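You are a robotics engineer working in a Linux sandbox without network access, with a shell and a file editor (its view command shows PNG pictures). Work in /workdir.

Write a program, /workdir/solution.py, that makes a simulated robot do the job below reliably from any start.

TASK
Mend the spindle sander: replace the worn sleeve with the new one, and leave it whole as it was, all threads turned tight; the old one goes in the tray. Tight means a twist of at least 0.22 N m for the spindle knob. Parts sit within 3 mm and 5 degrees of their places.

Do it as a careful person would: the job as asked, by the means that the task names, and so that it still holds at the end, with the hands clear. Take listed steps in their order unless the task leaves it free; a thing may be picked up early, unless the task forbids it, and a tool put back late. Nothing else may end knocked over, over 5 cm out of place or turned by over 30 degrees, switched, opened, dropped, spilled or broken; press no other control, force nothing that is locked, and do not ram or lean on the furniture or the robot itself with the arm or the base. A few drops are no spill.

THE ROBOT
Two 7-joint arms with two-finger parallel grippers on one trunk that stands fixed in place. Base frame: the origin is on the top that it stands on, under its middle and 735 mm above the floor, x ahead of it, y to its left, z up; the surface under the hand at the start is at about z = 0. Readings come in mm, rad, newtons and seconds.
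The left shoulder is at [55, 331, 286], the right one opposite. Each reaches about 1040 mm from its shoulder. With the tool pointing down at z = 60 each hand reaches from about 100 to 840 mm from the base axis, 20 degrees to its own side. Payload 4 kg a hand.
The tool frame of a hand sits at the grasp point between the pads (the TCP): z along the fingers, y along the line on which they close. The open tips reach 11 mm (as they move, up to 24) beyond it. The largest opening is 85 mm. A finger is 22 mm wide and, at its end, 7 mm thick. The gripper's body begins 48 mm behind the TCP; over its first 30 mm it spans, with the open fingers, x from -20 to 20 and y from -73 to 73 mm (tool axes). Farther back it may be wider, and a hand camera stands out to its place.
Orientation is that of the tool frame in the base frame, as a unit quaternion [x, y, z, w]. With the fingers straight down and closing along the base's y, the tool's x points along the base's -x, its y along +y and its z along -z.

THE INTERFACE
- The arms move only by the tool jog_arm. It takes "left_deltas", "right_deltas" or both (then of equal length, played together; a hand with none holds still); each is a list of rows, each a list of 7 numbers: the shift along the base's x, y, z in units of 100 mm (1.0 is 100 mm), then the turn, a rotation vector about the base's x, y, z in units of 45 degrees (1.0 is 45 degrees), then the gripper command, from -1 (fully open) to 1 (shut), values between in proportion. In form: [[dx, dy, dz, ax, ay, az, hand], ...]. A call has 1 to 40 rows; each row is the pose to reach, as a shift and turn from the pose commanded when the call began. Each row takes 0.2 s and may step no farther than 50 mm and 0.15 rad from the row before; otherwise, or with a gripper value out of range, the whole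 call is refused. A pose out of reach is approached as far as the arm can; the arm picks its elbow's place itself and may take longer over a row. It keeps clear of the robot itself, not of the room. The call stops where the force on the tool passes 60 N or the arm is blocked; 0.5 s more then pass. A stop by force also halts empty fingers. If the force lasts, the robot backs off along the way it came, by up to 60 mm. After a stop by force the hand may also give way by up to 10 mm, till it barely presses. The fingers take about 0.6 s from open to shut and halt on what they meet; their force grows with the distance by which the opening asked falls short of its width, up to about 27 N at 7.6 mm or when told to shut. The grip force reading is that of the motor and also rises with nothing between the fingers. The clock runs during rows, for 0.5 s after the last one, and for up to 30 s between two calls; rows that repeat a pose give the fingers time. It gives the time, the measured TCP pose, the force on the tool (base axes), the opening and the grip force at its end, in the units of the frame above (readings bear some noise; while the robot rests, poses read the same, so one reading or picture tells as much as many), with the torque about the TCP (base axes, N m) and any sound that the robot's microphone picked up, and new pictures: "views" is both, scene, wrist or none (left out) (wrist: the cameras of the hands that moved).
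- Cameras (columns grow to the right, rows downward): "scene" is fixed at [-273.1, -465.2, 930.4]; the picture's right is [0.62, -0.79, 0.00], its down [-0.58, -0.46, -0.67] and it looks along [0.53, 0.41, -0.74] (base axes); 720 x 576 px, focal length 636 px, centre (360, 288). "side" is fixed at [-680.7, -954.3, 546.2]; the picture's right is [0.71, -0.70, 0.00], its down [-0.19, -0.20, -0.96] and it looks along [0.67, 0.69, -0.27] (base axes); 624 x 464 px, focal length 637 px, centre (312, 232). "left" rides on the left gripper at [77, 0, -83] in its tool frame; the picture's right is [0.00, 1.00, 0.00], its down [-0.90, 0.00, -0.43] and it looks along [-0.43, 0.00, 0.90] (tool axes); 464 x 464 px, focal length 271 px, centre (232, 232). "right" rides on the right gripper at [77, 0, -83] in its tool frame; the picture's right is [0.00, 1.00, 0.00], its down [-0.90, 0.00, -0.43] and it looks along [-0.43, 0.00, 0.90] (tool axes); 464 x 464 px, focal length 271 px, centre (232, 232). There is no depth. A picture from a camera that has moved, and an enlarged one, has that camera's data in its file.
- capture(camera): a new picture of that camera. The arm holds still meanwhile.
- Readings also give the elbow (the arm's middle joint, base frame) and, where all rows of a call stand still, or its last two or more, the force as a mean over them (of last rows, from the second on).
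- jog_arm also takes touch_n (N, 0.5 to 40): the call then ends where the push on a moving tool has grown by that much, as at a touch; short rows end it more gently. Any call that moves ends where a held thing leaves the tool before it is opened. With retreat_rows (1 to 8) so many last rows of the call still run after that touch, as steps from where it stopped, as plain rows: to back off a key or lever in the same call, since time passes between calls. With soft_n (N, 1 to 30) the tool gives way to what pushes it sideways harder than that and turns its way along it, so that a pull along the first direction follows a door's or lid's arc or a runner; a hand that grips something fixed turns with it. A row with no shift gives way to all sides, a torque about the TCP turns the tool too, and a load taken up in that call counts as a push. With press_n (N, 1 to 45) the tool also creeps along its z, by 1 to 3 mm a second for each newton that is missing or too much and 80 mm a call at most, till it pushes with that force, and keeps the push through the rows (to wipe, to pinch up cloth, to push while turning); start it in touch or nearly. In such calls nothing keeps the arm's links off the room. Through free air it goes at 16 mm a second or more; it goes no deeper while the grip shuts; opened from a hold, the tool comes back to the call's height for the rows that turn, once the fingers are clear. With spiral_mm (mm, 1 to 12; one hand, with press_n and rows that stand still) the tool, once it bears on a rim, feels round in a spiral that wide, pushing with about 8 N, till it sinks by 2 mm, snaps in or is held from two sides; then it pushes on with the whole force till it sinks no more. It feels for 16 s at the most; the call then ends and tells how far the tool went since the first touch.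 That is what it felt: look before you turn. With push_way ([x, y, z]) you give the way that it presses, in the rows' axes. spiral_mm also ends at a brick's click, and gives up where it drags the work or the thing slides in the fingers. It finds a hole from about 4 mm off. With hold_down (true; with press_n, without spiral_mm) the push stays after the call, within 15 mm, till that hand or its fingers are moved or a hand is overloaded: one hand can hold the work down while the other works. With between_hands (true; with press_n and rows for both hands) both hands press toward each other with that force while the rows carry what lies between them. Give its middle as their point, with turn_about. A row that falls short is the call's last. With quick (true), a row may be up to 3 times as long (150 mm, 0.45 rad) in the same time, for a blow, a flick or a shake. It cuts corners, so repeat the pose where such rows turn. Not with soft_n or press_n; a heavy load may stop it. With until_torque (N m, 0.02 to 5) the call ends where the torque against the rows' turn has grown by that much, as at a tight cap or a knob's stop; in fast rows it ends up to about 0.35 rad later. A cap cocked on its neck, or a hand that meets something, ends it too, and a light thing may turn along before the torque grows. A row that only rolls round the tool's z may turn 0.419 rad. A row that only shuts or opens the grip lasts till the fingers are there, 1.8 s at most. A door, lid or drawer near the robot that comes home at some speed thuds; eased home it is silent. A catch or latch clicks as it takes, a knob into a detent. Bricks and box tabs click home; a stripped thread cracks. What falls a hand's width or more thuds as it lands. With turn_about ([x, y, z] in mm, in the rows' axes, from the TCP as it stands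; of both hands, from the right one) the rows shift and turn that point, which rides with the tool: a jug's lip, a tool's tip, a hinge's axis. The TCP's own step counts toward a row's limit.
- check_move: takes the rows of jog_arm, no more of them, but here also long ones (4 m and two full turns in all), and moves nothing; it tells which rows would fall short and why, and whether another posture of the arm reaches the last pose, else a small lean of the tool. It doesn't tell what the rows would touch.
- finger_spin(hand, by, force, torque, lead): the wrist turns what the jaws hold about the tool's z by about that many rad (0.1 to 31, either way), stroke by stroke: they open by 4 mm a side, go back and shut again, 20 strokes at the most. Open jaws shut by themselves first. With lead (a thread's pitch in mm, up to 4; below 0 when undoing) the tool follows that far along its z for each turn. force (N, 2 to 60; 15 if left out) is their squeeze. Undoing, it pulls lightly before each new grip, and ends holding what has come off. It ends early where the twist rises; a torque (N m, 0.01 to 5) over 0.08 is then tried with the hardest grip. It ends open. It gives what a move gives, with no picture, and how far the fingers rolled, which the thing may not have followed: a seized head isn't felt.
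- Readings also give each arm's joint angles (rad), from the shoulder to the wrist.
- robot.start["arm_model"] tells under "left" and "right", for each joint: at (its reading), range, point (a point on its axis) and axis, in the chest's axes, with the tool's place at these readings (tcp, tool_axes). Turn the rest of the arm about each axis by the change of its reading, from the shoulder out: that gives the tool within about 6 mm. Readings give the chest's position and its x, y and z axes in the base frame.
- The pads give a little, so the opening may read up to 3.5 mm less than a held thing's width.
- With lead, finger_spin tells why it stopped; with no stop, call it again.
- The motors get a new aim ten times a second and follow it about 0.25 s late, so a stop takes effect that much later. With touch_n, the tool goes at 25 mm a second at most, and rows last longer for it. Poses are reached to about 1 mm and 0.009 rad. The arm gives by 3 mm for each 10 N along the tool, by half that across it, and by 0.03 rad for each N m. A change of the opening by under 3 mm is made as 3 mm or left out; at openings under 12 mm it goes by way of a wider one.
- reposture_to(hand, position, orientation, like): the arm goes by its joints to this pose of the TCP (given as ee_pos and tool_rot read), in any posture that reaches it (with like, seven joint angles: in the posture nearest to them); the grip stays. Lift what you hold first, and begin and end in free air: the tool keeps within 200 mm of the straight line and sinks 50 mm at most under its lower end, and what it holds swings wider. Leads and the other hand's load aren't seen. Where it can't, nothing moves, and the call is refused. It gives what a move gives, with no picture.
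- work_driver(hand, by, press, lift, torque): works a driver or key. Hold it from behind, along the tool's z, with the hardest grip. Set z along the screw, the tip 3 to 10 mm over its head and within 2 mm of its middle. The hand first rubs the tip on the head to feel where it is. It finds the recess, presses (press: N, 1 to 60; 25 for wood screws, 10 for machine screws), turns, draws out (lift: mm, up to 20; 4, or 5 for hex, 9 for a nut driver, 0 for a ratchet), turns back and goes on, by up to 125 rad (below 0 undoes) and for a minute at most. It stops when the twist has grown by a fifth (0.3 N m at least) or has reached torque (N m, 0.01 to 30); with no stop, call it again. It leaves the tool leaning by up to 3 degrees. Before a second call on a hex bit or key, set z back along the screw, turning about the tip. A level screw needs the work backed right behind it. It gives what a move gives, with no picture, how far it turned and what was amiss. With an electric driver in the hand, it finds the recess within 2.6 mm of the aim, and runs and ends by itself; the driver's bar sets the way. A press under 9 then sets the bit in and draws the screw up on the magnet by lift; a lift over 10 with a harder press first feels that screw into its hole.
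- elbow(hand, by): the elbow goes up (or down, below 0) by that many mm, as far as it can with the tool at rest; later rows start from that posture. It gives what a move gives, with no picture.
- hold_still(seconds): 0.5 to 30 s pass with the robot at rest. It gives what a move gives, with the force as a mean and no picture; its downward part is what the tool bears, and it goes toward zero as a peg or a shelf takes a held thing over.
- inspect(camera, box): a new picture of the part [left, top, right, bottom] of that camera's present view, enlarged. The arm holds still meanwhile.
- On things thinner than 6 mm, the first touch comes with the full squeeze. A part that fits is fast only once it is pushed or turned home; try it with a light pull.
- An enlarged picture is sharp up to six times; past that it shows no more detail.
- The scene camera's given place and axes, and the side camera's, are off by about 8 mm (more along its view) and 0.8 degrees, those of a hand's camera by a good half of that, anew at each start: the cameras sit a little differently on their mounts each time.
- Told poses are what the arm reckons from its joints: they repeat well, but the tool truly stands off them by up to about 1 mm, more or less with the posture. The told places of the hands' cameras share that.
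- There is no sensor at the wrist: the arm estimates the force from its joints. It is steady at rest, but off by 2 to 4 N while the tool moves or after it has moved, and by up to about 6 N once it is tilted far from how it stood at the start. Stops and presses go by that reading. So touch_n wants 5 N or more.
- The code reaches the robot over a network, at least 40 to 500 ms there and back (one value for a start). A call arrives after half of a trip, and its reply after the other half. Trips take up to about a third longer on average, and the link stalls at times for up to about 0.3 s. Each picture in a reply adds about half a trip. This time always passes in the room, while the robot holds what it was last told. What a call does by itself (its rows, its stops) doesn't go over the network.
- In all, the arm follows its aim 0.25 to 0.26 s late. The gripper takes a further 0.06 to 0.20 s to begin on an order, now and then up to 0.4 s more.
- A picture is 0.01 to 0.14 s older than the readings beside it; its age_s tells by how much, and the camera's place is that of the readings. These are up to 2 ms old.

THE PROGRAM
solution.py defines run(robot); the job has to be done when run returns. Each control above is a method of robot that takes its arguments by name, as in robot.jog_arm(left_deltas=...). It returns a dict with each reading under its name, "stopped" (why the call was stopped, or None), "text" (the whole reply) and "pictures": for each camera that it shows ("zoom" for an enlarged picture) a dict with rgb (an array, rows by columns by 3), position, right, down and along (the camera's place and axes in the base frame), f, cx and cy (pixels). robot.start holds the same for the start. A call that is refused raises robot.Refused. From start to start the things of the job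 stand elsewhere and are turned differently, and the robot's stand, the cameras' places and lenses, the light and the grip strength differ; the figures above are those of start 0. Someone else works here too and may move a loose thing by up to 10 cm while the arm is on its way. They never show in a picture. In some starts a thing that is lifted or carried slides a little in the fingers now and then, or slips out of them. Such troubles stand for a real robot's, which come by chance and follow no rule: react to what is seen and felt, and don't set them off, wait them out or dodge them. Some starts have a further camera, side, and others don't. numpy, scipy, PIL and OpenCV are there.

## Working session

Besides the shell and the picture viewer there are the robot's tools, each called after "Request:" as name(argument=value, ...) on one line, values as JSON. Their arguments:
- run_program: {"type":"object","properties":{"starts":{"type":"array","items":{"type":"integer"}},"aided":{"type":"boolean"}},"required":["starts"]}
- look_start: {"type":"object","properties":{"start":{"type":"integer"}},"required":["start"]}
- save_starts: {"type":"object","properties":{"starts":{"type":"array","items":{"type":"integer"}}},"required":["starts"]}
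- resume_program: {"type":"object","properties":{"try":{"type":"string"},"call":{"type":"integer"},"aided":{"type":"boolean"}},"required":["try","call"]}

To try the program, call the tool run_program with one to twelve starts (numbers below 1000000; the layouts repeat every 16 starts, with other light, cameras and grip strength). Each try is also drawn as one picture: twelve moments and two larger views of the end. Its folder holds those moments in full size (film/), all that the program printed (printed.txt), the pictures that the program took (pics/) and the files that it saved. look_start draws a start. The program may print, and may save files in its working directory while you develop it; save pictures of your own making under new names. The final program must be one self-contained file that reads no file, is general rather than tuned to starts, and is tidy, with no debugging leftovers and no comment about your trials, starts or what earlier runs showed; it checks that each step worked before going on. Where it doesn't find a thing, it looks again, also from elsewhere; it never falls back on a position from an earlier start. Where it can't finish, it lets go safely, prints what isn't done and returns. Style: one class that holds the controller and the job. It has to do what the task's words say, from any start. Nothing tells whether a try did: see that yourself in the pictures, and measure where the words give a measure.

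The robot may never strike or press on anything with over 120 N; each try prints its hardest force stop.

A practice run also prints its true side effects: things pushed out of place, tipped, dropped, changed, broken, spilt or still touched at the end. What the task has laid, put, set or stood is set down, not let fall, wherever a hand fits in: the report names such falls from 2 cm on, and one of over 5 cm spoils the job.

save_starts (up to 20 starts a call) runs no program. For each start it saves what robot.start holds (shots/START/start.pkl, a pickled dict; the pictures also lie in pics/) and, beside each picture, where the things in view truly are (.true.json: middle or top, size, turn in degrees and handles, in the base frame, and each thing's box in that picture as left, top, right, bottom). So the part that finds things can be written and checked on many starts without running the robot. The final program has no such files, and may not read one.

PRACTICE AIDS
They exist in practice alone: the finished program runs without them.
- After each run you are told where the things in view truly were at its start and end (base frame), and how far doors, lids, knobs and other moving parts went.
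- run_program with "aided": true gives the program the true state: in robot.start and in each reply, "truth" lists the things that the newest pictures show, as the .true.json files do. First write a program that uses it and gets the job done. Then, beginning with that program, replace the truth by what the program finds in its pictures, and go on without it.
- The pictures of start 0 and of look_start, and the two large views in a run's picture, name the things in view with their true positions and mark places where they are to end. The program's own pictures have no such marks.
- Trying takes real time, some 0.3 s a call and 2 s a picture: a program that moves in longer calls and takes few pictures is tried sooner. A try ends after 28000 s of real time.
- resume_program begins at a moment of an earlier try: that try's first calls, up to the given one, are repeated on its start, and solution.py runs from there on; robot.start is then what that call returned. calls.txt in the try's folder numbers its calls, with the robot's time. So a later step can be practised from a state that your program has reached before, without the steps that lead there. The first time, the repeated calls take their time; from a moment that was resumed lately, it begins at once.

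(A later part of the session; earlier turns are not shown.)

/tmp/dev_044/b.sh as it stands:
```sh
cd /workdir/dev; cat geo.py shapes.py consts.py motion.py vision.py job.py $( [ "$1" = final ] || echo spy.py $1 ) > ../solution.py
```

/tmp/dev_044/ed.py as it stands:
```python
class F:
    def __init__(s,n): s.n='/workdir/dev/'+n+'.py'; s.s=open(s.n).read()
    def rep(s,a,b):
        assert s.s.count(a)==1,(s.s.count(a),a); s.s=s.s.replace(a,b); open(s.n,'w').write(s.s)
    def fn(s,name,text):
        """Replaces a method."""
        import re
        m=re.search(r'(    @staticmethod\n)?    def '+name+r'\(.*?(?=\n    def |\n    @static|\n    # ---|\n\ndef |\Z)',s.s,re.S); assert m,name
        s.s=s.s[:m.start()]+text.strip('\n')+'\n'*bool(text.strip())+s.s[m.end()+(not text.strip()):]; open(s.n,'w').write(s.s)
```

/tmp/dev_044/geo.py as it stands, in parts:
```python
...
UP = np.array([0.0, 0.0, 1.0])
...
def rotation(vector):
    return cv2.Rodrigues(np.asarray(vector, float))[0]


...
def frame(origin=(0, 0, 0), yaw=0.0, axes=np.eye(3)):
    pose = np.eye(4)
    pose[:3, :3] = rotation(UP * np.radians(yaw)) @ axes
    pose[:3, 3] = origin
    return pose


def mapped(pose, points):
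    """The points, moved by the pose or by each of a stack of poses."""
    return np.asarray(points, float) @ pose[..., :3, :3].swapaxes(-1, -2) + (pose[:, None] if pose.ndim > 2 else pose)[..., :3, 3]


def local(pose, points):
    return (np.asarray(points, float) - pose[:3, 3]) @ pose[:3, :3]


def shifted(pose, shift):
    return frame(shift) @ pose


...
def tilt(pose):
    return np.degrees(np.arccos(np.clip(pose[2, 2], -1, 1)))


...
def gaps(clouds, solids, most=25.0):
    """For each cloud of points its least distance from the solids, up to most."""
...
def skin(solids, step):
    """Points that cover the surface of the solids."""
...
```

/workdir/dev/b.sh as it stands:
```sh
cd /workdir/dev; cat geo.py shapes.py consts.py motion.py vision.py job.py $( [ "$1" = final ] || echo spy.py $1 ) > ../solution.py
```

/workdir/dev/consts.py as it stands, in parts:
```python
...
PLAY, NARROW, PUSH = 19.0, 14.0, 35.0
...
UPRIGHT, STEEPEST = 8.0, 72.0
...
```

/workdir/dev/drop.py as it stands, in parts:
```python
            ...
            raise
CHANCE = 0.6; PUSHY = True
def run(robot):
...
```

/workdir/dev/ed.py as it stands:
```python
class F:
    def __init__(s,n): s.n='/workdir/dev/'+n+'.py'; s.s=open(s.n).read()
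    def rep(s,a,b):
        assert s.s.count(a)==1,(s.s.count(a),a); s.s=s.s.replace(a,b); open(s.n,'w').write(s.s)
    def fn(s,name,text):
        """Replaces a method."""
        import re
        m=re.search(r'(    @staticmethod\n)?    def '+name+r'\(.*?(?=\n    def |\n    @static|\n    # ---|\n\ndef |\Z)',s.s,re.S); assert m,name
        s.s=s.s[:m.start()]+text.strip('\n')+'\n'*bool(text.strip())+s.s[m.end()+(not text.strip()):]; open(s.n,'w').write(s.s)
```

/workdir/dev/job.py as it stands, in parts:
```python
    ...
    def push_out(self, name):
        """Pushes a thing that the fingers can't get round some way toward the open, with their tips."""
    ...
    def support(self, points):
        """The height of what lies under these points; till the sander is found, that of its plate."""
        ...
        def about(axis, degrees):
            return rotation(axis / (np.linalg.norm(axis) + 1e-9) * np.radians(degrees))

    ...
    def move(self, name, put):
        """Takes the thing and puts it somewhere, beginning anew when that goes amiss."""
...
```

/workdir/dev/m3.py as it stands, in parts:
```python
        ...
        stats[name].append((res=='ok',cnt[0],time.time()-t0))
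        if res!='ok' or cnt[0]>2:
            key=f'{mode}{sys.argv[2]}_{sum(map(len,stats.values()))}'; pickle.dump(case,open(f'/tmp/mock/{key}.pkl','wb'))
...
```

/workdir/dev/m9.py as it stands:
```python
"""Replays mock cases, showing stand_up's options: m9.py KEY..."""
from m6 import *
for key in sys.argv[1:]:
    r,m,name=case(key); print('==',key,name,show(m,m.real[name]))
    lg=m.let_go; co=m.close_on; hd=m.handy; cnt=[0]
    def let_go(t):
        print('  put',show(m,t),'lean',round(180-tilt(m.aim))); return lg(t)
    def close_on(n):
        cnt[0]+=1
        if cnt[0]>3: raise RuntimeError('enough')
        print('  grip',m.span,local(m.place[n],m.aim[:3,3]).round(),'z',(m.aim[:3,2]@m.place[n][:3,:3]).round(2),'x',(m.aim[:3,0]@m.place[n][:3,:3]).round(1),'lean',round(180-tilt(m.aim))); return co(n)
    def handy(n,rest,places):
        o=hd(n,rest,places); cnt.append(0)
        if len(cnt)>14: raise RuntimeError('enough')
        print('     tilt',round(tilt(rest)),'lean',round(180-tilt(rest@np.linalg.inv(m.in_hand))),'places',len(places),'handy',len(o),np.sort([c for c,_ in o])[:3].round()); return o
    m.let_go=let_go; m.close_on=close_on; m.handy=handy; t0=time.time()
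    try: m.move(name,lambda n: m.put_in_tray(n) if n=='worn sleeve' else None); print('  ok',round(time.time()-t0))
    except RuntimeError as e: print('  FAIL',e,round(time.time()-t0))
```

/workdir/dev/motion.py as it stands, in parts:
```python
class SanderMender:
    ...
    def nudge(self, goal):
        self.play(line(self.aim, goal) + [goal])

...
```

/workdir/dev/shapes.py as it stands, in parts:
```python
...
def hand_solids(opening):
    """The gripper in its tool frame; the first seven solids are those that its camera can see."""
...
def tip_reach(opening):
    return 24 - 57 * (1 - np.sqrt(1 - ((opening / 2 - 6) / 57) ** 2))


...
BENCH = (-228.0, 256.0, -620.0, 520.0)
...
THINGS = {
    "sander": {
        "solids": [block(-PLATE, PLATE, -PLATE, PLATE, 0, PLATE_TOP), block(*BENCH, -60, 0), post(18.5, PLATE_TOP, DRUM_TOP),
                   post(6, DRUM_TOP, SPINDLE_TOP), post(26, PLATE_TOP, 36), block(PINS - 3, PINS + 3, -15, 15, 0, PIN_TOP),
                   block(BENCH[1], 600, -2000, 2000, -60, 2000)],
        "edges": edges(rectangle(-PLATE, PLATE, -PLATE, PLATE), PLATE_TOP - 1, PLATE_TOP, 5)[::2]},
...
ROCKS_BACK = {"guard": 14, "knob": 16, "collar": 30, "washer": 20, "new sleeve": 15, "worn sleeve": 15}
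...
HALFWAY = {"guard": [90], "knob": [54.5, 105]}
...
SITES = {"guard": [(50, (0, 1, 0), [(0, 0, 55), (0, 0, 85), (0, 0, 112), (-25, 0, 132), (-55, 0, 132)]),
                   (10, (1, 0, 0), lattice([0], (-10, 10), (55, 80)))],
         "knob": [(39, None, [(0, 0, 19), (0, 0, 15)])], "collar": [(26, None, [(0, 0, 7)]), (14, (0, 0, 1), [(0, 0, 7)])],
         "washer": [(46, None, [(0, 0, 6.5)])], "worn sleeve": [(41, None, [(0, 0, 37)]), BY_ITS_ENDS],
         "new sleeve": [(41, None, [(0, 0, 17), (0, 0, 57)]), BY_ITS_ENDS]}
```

```bash
cd /workdir/dev; python - <<'E'
from ed import F
g=F('geo')
g.rep('''def turn_between(a, b):''','''def about(axis, degrees):
    return rotation(axis / (np.linalg.norm(axis) + 1e-9) * np.radians(degrees))


def turn_between(a, b):''')
j=F('job')
j.rep('''        def about(axis, degrees):
            return rotation(axis / (np.linalg.norm(axis) + 1e-9) * np.radians(degrees))

''','')
j.fn('holds','''
    def holds(self, name, pose):
        """The ways to take a thing that lies or is hard to get at, as (width, [(cost, tool pose), ...]) for each
        width between the pads. The cheapest are those that let the hand stand it up with the least lean."""
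        body = mapped(pose, skin(THINGS[name]["solids"], 8))
        level = 90 + np.degrees(np.arctan2(pose[2, 1], pose[2, 0]))
        around = np.arange(0, 180, 15) if abs(pose[2, 2]) > 0.96 else np.array([0, 22, -22])
        for width, across, sites in SITES[name]:
            lines = np.array([across] if across else [frame(yaw=yaw)[:3, 0] for yaw in level + around]) @ pose[:3, :3].T
            closings = [y for y in np.vstack([lines, -lines]) if abs(y[2]) < 0.5]
            shut, apart, options = skin(hand_solids(width)[:7], 6), hand_solids(width + PLAY), []
            for y, lean, site in itertools.product(closings, range(-54, 55, 9), mapped(pose, sites)):
                z = about(y, lean) @ (y * y[2] - UP) / np.sqrt(1 - y[2] ** 2)
                tool = frame(site, axes=np.c_[np.cross(y, z), y, z])
                depth = max((mapped(tool, shut)[:, 2].min() - self.support(site[None])[0] - 1.5) / z[2], 5)
                tool = shifted(tool, -depth * z)
                if depth < tip_reach(width) - 1 and gaps(local(tool, body)[None], apart, 5.0)[0] > 4:
                    cost = 0 if name == "worn sleeve" else self.awkwardness(name, pose, tool)
                    options.append((cost + abs(lean) / 4 + 60 * abs(y[2]) + depth / 2 + (site - pose[:3, 3]) @ z / 4, tool))
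            yield width, options

    @staticmethod
    def awkwardness(name, pose, tool):
        """The cost of righting the thing, so held, at once or halfway: the hand's lean, and more if the camera comes under it."""
        back, costs = -tool[:3, 2], []
        up = pose[:3, 2] * (1 if THINGS[name]["period"] else np.copysign(1, back @ pose[:3, 2]))
        angle = np.degrees(np.arccos(np.clip(back @ up, -1, 1)))
        for slant in [ROCKS_BACK[name]] + [slant for slant in HALFWAY.get(name, ()) if slant < tilt(pose) - 20]:
            underfoot = tool[:3, :3] @ (98, 0, -76) @ about(np.cross(up, back), min(slant, angle)) @ up < -10
            costs.append(max(180 - tilt(tool), angle - slant + 8) + 150 * (angle - slant > STEEPEST) + 60 * underfoot + 25 * bool(costs))
        return min(costs)
''')
j.rep('''sorted(ways, key=lambda way: way[0])[:12]:''','''sorted(ways, key=lambda way: way[0])[:72:min(len(ways) // 16 + 1, 4)]:''')
E
sh b.sh; export V=1 OMP_NUM_THREADS=1 OPENBLAS_NUM_THREADS=1; (timeout 500 python -u m9.py f201_2 f201_22 f201_24 > /tmp/a.txt 2>&1 & timeout 500 python -u m9.py k60 f201_15 f201_49 > /tmp/b.txt 2>&1; wait); cat /tmp/a.txt /tmp/b.txt | sed -E 's/ +/ /g; s/\. / /g; s/\.\]/]/g; s/places [0-9]+//' | cut -c1-100 | grep -v "handy 0"
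```

```text
== f201_2 knob [-49 39 58] tilt 180 head -77 z [-0 0 -1]
 grip 39 [-1 5 -0] z [ 0.1 -0.3 0.9] x [-0.2 0.9 0.3] lean 18
 tilt 180 lean 18  handy 77 [145 147 147]
 put [179 46 26] tilt 180 head -77 z [-0 0 -1] lean 18
 grip 39 [-4 10 -0] z [ 0.2 -0.6 0.8] x [ 0.3 -0.8 -0.6] lean 36
 tilt 180 lean 36  handy 45 [146 147 147]
 tilt 105 lean 39  handy 37 [152 157 159]
 put [160 107 26] tilt 105 head 172 z [ 0.2 0.9 -0.3] lean 39
 grip 39 [-2 5 14] z [ 0.3 -0.9 0.3] x [-0.1 0.2 1 ] lean 0
 tilt 105 lean 0  handy 231 [ 94 108 110]
 tilt 55 lean 51  handy 2 [161 177]
 put [-46 -57 58] tilt 105 head -68 z [-0.9 -0.3 -0.3] lean 0
 FAIL enough 30
== f201_22 collar [-55 23 45] tilt 90 head -169 z [-1 -0.2 0 ]
 grip 14 [-15 -5 7] z [ 0.9 0.3 -0 ] x [ 0.3 -1 -0 ] lean 18
 tilt 90 lean 18  handy 84 [ 88 89 108]
 put [-174 19 13] tilt 90 head -112 z [-0.8 -0.6 0 ] lean 18
 grip 26 [-15 0 -0] z [0.9 0 0.5] x [-0.5 -0 0.9] lean 27
 tilt 30 lean 33  handy 30 [48 49 49]
 put [-177 47 0] tilt 0 head 31 z [0 0 1] lean 33
 grip 26 [ 0 -0 25] z [ 0 0 -1] x [0.7 0.7 0 ] lean 0
 ok 17
== f201_24 guard [169 -21 26] tilt 90 head 94 z [-0.1 1 0 ]
 grip 50 [-60 0 134] z [ 0.9 -0 -0.3] x [0.3 0 1 ] lean 18
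 tilt 0 lean 72  handy 4 [ 60 68 144]
 tilt 14 lean 58  handy 71 [25 26 26]
 put [162 90 0] tilt 0 head 7 z [0 0 1] lean 58
 grip 50 [ -0 -0 118] z [ 0 -0 -1] x [-1 -0 -0] lean 0
 ok 8
== k60 knob [ -22 -345 26] tilt 180 head -123 z [ 0 0 -1]
 grip 39 [-11 3 -0] z [ 0.6 -0.1 0.8] x [-0.8 0.2 0.6] lean 36
 tilt 180 lean 36  handy 33 [147 149 155]
 tilt 105 lean 39  handy 30 [124 135 136]
 put [-168 -7 26] tilt 105 head -10 z [-0.8 -0.6 -0.3] lean 39
 grip 39 [-5 1 14] z [ 0.9 -0.2 0.3] x [-0.3 0.1 1 ] lean 0
 tilt 105 lean 0  handy 209 [118 119 119]
 tilt 55 lean 51  handy 3 [110 137 141]
 put [-150 -8 26] tilt 105 head -82 z [-0.8 0.6 -0.3] lean 0
 grip 39 [-5 1 18] z [ 1 -0.3 0.1] x [ 0.1 -0 -1 ] lean 9
 tilt 105 lean 9  handy 173 [108 111 113]
 tilt 55 lean 42  handy 26 [80 83 83]
 put [-195 1 10] tilt 55 head 25 z [0.8 0 0.6] lean 42
 FAIL enough 31
== f201_15 knob [-38 21 58] tilt 180 head 30 z [-0 -0 -1]
 grip 39 [-4 -4 -0] z [0.2 0.2 0.9] x [-0.7 -0.7 0.3] lean 18
 tilt 180 lean 18  handy 109 [121 123 125]
 tilt 105 lean 57  handy 6 [155 161 164]
 put [-61 59 58] tilt 180 head -42 z [-0 -0 -1] lean 18
 grip 39 [-11 2 -0] z [ 0.6 -0.1 0.8] x [-0.8 0.1 0.6] lean 36
 tilt 180 lean 36  handy 28 [123 127 145]
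 tilt 105 lean 39  handy 74 [119 126 129]
 put [-164 132 26] tilt 105 head -40 z [-0.9 0.2 -0.3] lean 39
 grip 39 [-5 1 16] z [ 1 -0.1 -0.2] x [ 0.2 -0 1 ] lean 27
 tilt 105 lean 27  handy 95 [ 96 102 112]
 tilt 55 lean 24  handy 119 [74 75 76]
 put [-139 97 13] tilt 55 head 161 z [-0.7 0.5 0.6] lean 24
 FAIL enough 35
== f201_49 guard [ 40 -45 58] tilt 90 head 44 z [0.7 0.7 0 ]
 grip 50 [-60 -0 133] z [ 1 -0 -0.2] x [ 0.2 -0 1 ] lean 9
 tilt 14 lean 67  handy 25 [26 28 45]
 tilt 90 lean 9  handy 35 [74 81 83]
 put [162 90 0] tilt 0 head 7 z [0 0 1] lean 67
 grip 50 [ -0 -0 118] z [-0 0 -1] x [-1 0 0] lean 0
 ok 10
```

```bash
cd /workdir/dev; python - <<'E'
from ed import F
j=F('job')
j.rep('''        for _ in range(5):
            if self.held != name:''','''        for _ in range(7):
            if self.held != name:''')
E
sed -i "s/cnt\[0\]>2:/cnt[0]>3:/" m3.py; sh b.sh; export OMP_NUM_THREADS=1 OPENBLAS_NUM_THREADS=1; (timeout 1700 python -u m3.py f 201 5 > /tmp/a.txt 2>&1 &  timeout 1700 python -u m3.py f 204 5 > /tmp/b.txt 2>&1; wait); cat /tmp/a.txt /tmp/b.txt | cut -c1-170
```

```text
Still running in the background as job /tmp/bash_jobs.1000/46eaa3915b76 (pid 11204).
```

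```bash
cat /tmp/a.txt /tmp/b.txt | cut -c1-170
```

```text
f201_15 14 knob tilt 55 at [46. 34. 32.] dir -87 the hand has no way to the knob [0] 52
f201_30 8 collar tilt 90 at [122. -30.   0.] dir 84 the hand has no way to the collar [0] 68
guard 10 of 10 rounds [0 8 2] cpu 13.0
knob 9 of 10 rounds [0 6 1 2] cpu 24.0
collar 9 of 10 rounds [0 7 2] cpu 23.0
worn sleeve 5 of 5 rounds [5] cpu 2.0
new sleeve 5 of 5 rounds [0 4 1] cpu 15.0
f204_14 3 collar tilt 90 at [44. 11. 32.] dir -75 the hand has no way to the collar [0] 56
f204_31 12 knob tilt 180 at [48. 32. 32.] dir 97 the hand has no way to the knob [0] 47
f204_39 14 knob tilt 180 at [13. 79. 32.] dir 77 ok [4] 58
guard 10 of 10 rounds [0 9 1] cpu 24.0
knob 9 of 10 rounds [0 5 3 0 1] cpu 24.0
collar 9 of 10 rounds [0 9] cpu 19.0
worn sleeve 5 of 5 rounds [5] cpu 1.0
new sleeve 5 of 5 rounds [0 4 1] cpu 16.0
```

```bash
cd /workdir/dev; export V=1 OMP_NUM_THREADS=1 OPENBLAS_NUM_THREADS=1; (timeout 500 python -u m6.py f201_15 f201_30 > /tmp/a.txt 2>&1 & timeout 500 python -u m6.py f204_14 f204_31 > /tmp/b.txt 2>&1; wait); cat /tmp/a.txt /tmp/b.txt | sed -E "s/ +/ /g; s/\. / /g; s/\.\]/]/g; s/\.0//g; s/'//g" | cut -c1-200
```

```text
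== f201_15 knob [46 48 41] tilt 55 head -13 z [ 0.1 -0.8 0.6] {sa: [0, 0], le: [134, -341], tr: [54, 235], gu: [165, 60], wo: [54, 235]}
 FAIL the hand has no way to the knob 44
== f201_30 collar [122 -37 13] tilt 90 head 90 z [-0 1 0] {sa: [0, 0], le: [132, -343], tr: [58, 235], gu: [165, 60], kn: [-60, 60], wo: [58, 235]}
 pushed [33 13 0] lean 0
 FAIL the hand has no way to the collar 64
== f204_14 collar [41 17 45] tilt 90 head -68 z [ 0.4 -0.9 0 ] {sa: [0, 0], le: [148, -338], tr: [54, 235], gu: [165, 60], kn: [-60, -60], wo: [54, 235]}
 pushed [-4 35 0] lean 18
 FAIL the hand has no way to the collar 60
== f204_31 knob [47 34 58] tilt 180 head -76 z [-0 0 -1] {sa: [0, 0], le: [136, -337], tr: [54, 235], gu: [165, 60], wo: [54, 235]}
 FAIL the hand has no way to the knob 61
```

```bash
cd /workdir/dev; python - <<'E'
from ed import F
j=F('job')
j.rep('''        if name not in self.fitted:
            self.push_out(name)
        raise''','''        if name not in self.fitted and not self.push_out(name) and name != "guard":
            self.move("guard", self.set_aside)
        raise''')
j.rep('''toward the open, with their tips."""''','''toward the open, with their tips, if they can."""''')
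j.rep('''            self.nudge(self.aim @ frame(-60 * UP))
''','''            self.nudge(self.aim @ frame(-60 * UP))
        return start is not None
''')
j.rep('''busy = [self.place[other][:3, 3] for other in ("new sleeve", "tray") if other in self.place]''','''busy = [pose[:3, 3] for other, pose in self.place.items() if other not in {"sander", "leaflet", *self.fitted}]''')
E
sh b.sh; export V=1 OMP_NUM_THREADS=1 OPENBLAS_NUM_THREADS=1; (timeout 280 python -u m6.py f201_15 f201_30 > /tmp/a.txt 2>&1 & timeout 280 python -u m6.py f204_14 f204_31 > /tmp/b.txt 2>&1; wait); cat /tmp/a.txt /tmp/b.txt | sed -E "s/ +/ /g; s/\. / /g; s/\.\]/]/g; s/\.0//g; s/\{.*//g" | grep -v grip | cut -c1-200;  (python mock.py 0 1 2 3 4 5 6 7 > /tmp/a.txt 2>&1 &  python mock.py 8 9 10 11 12 13 14 15 > /tmp/b.txt 2>&1; wait); cat /tmp/a.txt /tmp/b.txt | cut -c1-170 | sed 's/cpu.*top/top/; s/L \[[^]]*\]//; s/, wo.*//'
```

```text
== f201_15 knob [46 48 41] tilt 55 head -13 z [ 0.1 -0.8 0.6] 
 put [-165 90 0] tilt 0 head -0 z [0 0 1] lean 0
 put [190 63 0] tilt 0 head 32 z [0 0 1] lean 54
 ok 26
== f201_30 collar [122 -37 13] tilt 90 head 90 z [-0 1 0] 
 pushed [33 13 0] lean 0
 put [165 90 0] tilt 0 head -0 z [0 0 1] lean 0
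 put [-174 94 13] tilt 90 head -150 z [-0.9 -0.5 0 ] lean 0
 put [-177 103 0] tilt 0 head -42 z [0 0 1] lean 24
 ok 48
== f204_14 collar [41 17 45] tilt 90 head -68 z [ 0.4 -0.9 0 ] 
 pushed [-4 35 0] lean 18
 put [ -30 -210 0] tilt 0 head -0 z [0 0 1] lean 0
 put [18 77 32] tilt 0 head 31 z [0 0 1] lean 33
 ok 35
== f204_31 knob [47 34 58] tilt 180 head -76 z [-0 0 -1] 
 put [ -30 -165 0] tilt 0 head -0 z [0 0 1] lean 0
 put [168 109 24] tilt 105 head -64 z [ 0.6 0.7 -0.3] lean 48
 put [-150 -9 24] tilt 105 head 32 z [-0.8 0.5 -0.3] lean 18
 put [-67 44 32] tilt 0 head -18 z [0 0 1] lean 62
 ok 67
0 ok 6 556 s top 169  {gu: [165, 60, -7], kn: [-60, 60], co: [45, -75], wa: [-180, 75]
1 ok 6 581 s top 163  {gu: [-165, 90, -7], kn: [-60, 60], co: [60, 75], wa: [-90, 165]
2 ok 6 563 s top 170  {gu: [165, 60, -7], kn: [-60, -60], co: [-30, 75], wa: [-180, -30]
3 ok 6 564 s top 173  {gu: [165, 60, -7], kn: [-60, -60], co: [-30, 75], wa: [-180, -30]
4 ok 6 564 s top 169  {gu: [165, 60, -7], kn: [-60, 60], co: [45, -75], wa: [-180, 75]
5 ok 6 557 s top 169  {gu: [165, 60, -6], kn: [-60, 60], co: [45, -75], wa: [-180, 75]
6 ok 6 564 s top 166  {gu: [165, 60, -7], kn: [-60, -60], co: [-30, 75], wa: [-180, -30]
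7 ok 6 551 s top 171  {gu: [-30, -165, -6], kn: [-60, 60], co: [45, 75], wa: [-180, 30]
8 ok 6 557 s top 169  {gu: [165, 60, -6], kn: [-60, 60], co: [45, -75], wa: [-180, 75]
9 ok 6 596 s top 289  {gu: [165, 60, -7], kn: [-60, -60], co: [-30, 75], wa: [-180, 60]
10 ok 6 562 s top 171  {gu: [165, 60, -7], kn: [-60, 60], co: [30, -75], wa: [-165, 15]
11 ok 6 560 s top 170  {gu: [165, 60, -7], kn: [-60, -60], co: [-30, 75], wa: [-180, -30]
12 ok 6 561 s top 171  {gu: [165, 60, -7], kn: [-60, -60], co: [-30, 75], wa: [-180, -30]
13 ok 6 559 s top 169  {gu: [165, 60, -7], kn: [-60, 60], co: [45, -75], wa: [-180, 75]
14 ok 6 578 s top 188  {gu: [165, 60, -7], kn: [-60, 60], co: [45, -75], wa: [-180, 75]
15 ok 6 581 s top 181  {gu: [165, 60, -7], kn: [-60, -60], co: [-30, 75], wa: [-180, -30]
```

```bash
cd /workdir/dev; python - <<'E'
from ed import F
j=F('job')
j.rep('''THINGS[name]["height"] + 30 + BENCH[0]''','''THINGS[name]["size"] + 30 + BENCH[0]''')
E
sed -i 's/CHANCE = 0.6; PUSHY = True/CHANCE = 0.75; PUSHY = False/' drop.py; sh b.sh drop.py
```

```text
(no output)
```

Request:
run_program(starts=[60,61,62,63,64,65], aided=true)

```text
start 60: the program ran to its end; ended at 637 s after 278 calls; force stops 0; side effects: none; picture: runs/046_start60/film.png
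truly, at the start (base frame, mm): new sleeve middle [125.0, -105.0, 37.0], turned -73.0 degrees; drum washer middle [186.0, 132.0, 116.0], turned -97.0 degrees; brass collar middle [186.0, 132.0, 127.0], turned -97.0 degrees; spindle guard middle [218.0, 129.0, 101.0], turned -97.0 degrees; spindle knob middle [186.0, 132.0, 147.0], turned -97.0 degrees; worn sleeve middle [186.0, 132.0, 73.0], turned -97.0 degrees; worn tray top [268.0, 359.0, 6.0], turned -97.0 degrees; tray middle [268.0, 359.0, 18.0], turned -97.0 degrees
truly, at the end (base frame, mm): new sleeve middle [125.0, -105.0, 37.0], turned -73.0 degrees; drum washer middle [186.0, 132.0, 116.0], turned -97.0 degrees; brass collar middle [186.0, 132.0, 127.0], turned -97.0 degrees; spindle guard middle [328.0, 208.0, 69.0], turned -97.0 degrees; spindle knob middle [236.0, 186.0, 51.0], turned -29.0 degrees; worn sleeve middle [186.0, 132.0, 73.0], turned -97.0 degrees; worn tray top [268.0, 359.0, 6.0], turned -97.0 degrees; tray middle [268.0, 359.0, 18.0], turned -97.0 degrees
Stopped, because the hand has no way to the knob. Not done: take the knob off; take the collar off; take the washer off; put the worn sleeve in the tray; put the new sleeve on; put the washer on; put the collar on; put the knob on; put the guard on.

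start 61: the program ran to its end; ended at 1386 s after 634 calls; force stops 0; side effects: none; picture: runs/046_start61/film.png
truly, at the start (base frame, mm): new sleeve middle [110.0, -177.0, 37.0], turned 98.0 degrees; drum washer middle [186.0, 32.0, 116.0], turned -97.0 degrees; brass collar middle [186.0, 32.0, 127.0], turned -97.0 degrees; spindle guard middle [218.0, 29.0, 101.0], turned -97.0 degrees; spindle knob middle [186.0, 32.0, 147.0], turned -97.0 degrees; worn sleeve middle [186.0, 32.0, 73.0], turned -97.0 degrees; worn tray top [268.0, 259.0, 6.0], turned -97.0 degrees; tray middle [268.0, 259.0, 18.0], turned -97.0 degrees; leaflet middle [281.0, -319.0, 133.0], turned -99.0 degrees
truly, at the end (base frame, mm): new sleeve middle [186.0, 32.0, 73.0], turned -21.0 degrees; drum washer middle [186.0, 32.0, 116.0], turned -122.0 degrees; brass collar middle [186.0, 32.0, 127.0], turned -179.0 degrees; spindle guard middle [218.0, 28.0, 101.0], turned -97.0 degrees; spindle knob middle [186.0, 32.0, 147.0], turned -144.0 degrees; worn sleeve middle [268.0, 260.0, 43.0], turned -149.0 degrees; worn tray top [268.0, 259.0, 6.0], turned -97.0 degrees; tray middle [268.0, 259.0, 18.0], turned -97.0 degrees; leaflet middle [281.0, -319.0, 133.0], turned -99.0 degrees

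start 62: the program ran to its end; ended at 987 s after 424 calls; force stops 0; side effects: spindle worn sleeve was dropped, not set down; picture: runs/046_start62/film.png
truly, at the start (base frame, mm): new sleeve middle [41.0, -91.0, 37.0], turned -12.0 degrees; drum washer middle [186.0, 32.0, 116.0], turned -97.0 degrees; brass collar middle [186.0, 32.0, 127.0], turned -97.0 degrees; spindle guard middle [218.0, 29.0, 101.0], turned -97.0 degrees; spindle knob middle [186.0, 32.0, 147.0], turned -97.0 degrees; worn sleeve middle [186.0, 32.0, 73.0], turned -97.0 degrees; worn tray top [268.0, 259.0, 6.0], turned -97.0 degrees; tray middle [268.0, 259.0, 18.0], turned -97.0 degrees
truly, at the end (base frame, mm): rubber drum middle [186.0, 32.0, 74.0], turned -96.0 degrees; new sleeve middle [187.0, 32.0, 73.0], turned 25.0 degrees; drum washer middle [154.0, 83.0, 54.0], turned -119.0 degrees; brass collar middle [222.0, -48.0, 39.0], turned -58.0 degrees; spindle guard middle [325.0, 77.0, 69.0], turned -96.0 degrees; spindle knob middle [133.0, 98.0, 45.0], turned 101.0 degrees; worn sleeve middle [310.0, 276.0, 41.0], turned 151.0 degrees; worn tray top [268.0, 260.0, 6.0], turned -97.0 degrees
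Stopped, because the washer is nowhere to be seen. Not done: put the washer on; put the collar on; put the knob on; put the guard on.

start 63: the program ran to its end; ended at 1278 s after 601 calls; force stops 0; side effects: spindle worn sleeve was dropped, not set down; picture: runs/046_start63/film.png
truly, at the start (base frame, mm): new sleeve middle [24.0, -105.0, 37.0], turned -111.0 degrees; drum washer middle [186.0, 132.0, 116.0], turned -97.0 degrees; brass collar middle [186.0, 132.0, 127.0], turned -97.0 degrees; spindle guard middle [218.0, 129.0, 101.0], turned -97.0 degrees; spindle knob middle [186.0, 132.0, 147.0], turned -97.0 degrees; worn sleeve middle [186.0, 132.0, 73.0], turned -97.0 degrees; worn tray top [268.0, 359.0, 6.0], turned -97.0 degrees; leaflet middle [292.0, -222.0, 133.0], turned -97.0 degrees; tray middle [268.0, 359.0, 18.0], turned -97.0 degrees
truly, at the end (base frame, mm): new sleeve middle [186.0, 133.0, 73.0], turned 8.0 degrees; drum washer middle [187.0, 132.0, 116.0], turned -119.0 degrees; brass collar middle [187.0, 132.0, 127.0], turned 27.0 degrees; spindle guard middle [218.0, 129.0, 101.0], turned -97.0 degrees; spindle knob middle [186.0, 132.0, 147.0], turned 117.0 degrees; worn sleeve middle [224.0, 383.0, 41.0], turned 34.0 degrees; worn tray top [268.0, 360.0, 6.0], turned -97.0 degrees; tray middle [268.0, 360.0, 18.0], turned -97.0 degrees; leaflet middle [292.0, -222.0, 133.0], turned -97.0 degrees

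start 64: the program ran to its end; ended at 1181 s after 552 calls; force stops 0; side effects: spindle worn sleeve was dropped, not set down; picture: runs/046_start64/film.png
truly, at the start (base frame, mm): new sleeve middle [59.0, -134.0, 37.0], turned -141.0 degrees; drum washer middle [186.0, 32.0, 116.0], turned -97.0 degrees; brass collar middle [186.0, 32.0, 127.0], turned -97.0 degrees; spindle guard middle [218.0, 29.0, 101.0], turned -97.0 degrees; spindle knob middle [186.0, 32.0, 147.0], turned -97.0 degrees; worn sleeve middle [186.0, 32.0, 73.0], turned -97.0 degrees; worn tray top [268.0, 259.0, 6.0], turned -97.0 degrees; leaflet middle [292.0, -322.0, 133.0], turned -97.0 degrees; tray middle [268.0, 259.0, 18.0], turned -97.0 degrees
truly, at the end (base frame, mm): new sleeve middle [186.0, 32.0, 73.0], turned 156.0 degrees; drum washer middle [186.0, 32.0, 116.0], turned -78.0 degrees; brass collar middle [186.0, 33.0, 127.0], turned -96.0 degrees; spindle guard middle [218.0, 28.0, 101.0], turned -96.0 degrees; spindle knob middle [186.0, 32.0, 147.0], turned -11.0 degrees; worn sleeve middle [313.0, 251.0, 44.0], turned -95.0 degrees; worn tray top [268.0, 259.0, 6.0], turned -97.0 degrees; tray middle [268.0, 259.0, 18.0], turned -97.0 degrees; leaflet middle [292.0, -322.0, 133.0], turned -97.0 degrees

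start 65: the program ran to its end; ended at 556 s after 189 calls; force stops 0; side effects: none; picture: runs/046_start65/film.png
truly, at the start (base frame, mm): new sleeve middle [373.0, 43.0, 37.0], turned 23.0 degrees; drum washer middle [186.0, 32.0, 116.0], turned -96.0 degrees; brass collar middle [186.0, 32.0, 127.0], turned -96.0 degrees; spindle guard middle [218.0, 29.0, 101.0], turned -96.0 degrees; spindle knob middle [186.0, 32.0, 147.0], turned -96.0 degrees; worn sleeve middle [186.0, 32.0, 73.0], turned -96.0 degrees; worn tray top [268.0, 260.0, 6.0], turned -96.0 degrees; leaflet middle [251.0, -316.0, 133.0], turned -99.0 degrees; tray middle [268.0, 260.0, 18.0], turned -96.0 degrees
truly, at the end (base frame, mm): new sleeve middle [373.0, 43.0, 37.0], turned 23.0 degrees; drum washer middle [186.0, 32.0, 116.0], turned -96.0 degrees; brass collar middle [186.0, 32.0, 127.0], turned -96.0 degrees; spindle guard middle [13.0, 108.0, 48.0], turned -97.0 degrees; spindle knob middle [41.0, 59.0, 18.0], turned -117.0 degrees; worn sleeve middle [186.0, 32.0, 73.0], turned -96.0 degrees; worn tray top [268.0, 260.0, 6.0], turned -96.0 degrees
Stopped, because the guard is nowhere to be seen. Not done: take the knob off; take the collar off; take the washer off; put the worn sleeve in the tray; put the new sleeve on; put the washer on; put the collar on; put the knob on; put the guard on.
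```

```bash
cd /workdir; ls; ls dev; cat dev/b.sh; sh dev/b.sh final; wc -l solution.py dev/*.py
```

```text
dev
devlib.py
e1.py
e10.py
e11.py
e12.py
e13.py
e2.py
e3.py
e4.py
e5.py
e6.py
e7.py
e8.py
e9.py
kin.py
mk.sh
mont.py
pics
runs
shots
solution.py
start0
summ.py
t1.py
t2.py
b.sh
cal.pkl
cal0.npy
cal2.pkl
cols.pkl
consts.py
d1.py
d2.py
drop.py
ed.py
ev.py
evd.sh
exp_head.py
geo.py
geo_old.py
job.py
lg.sh
m1.py
m2.py
m3.py
m4.py
m5.py
m6.py
m7.py
m8.py
m9.py
mock.py
motion.py
old
r1.py
r2.py
r3.py
r4.py
r5.py
r6.py
r7.py
r8.py
rec.py
rp.py
shapes.py
shapes_old.py
spy.py
tri.py
truthdev.py
v1.py
v2.py
v3.py
v4.py
vision.py
x1.py
cd /workdir/dev; cat geo.py shapes.py consts.py motion.py vision.py job.py $( [ "$1" = final ] || echo spy.py $1 ) > ../solution.py
  1341 solution.py
    19 dev/consts.py
     7 dev/d1.py
     9 dev/d2.py
    34 dev/drop.py
     9 dev/ed.py
    13 dev/ev.py
    18 dev/exp_head.py
   209 dev/geo.py
   149 dev/geo_old.py
   486 dev/job.py
    49 dev/m1.py
    28 dev/m2.py
    43 dev/m3.py
    18 dev/m4.py
     8 dev/m5.py
    17 dev/m6.py
     8 dev/m7.py
    11 dev/m8.py
    18 dev/m9.py
    88 dev/mock.py
   243 dev/motion.py
    19 dev/r1.py
    30 dev/r2.py
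    31 dev/r3.py
    11 dev/r4.py
    15 dev/r5.py
    13 dev/r6.py
    12 dev/r7.py
    21 dev/r8.py
    13 dev/rec.py
    20 dev/rp.py
    92 dev/shapes.py
    58 dev/shapes_old.py
    83 dev/spy.py
    20 dev/tri.py
   104 dev/truthdev.py
    67 dev/v1.py
    15 dev/v2.py
    41 dev/v3.py
    33 dev/v4.py
   292 dev/vision.py
    21 dev/x1.py
  3836 total
```

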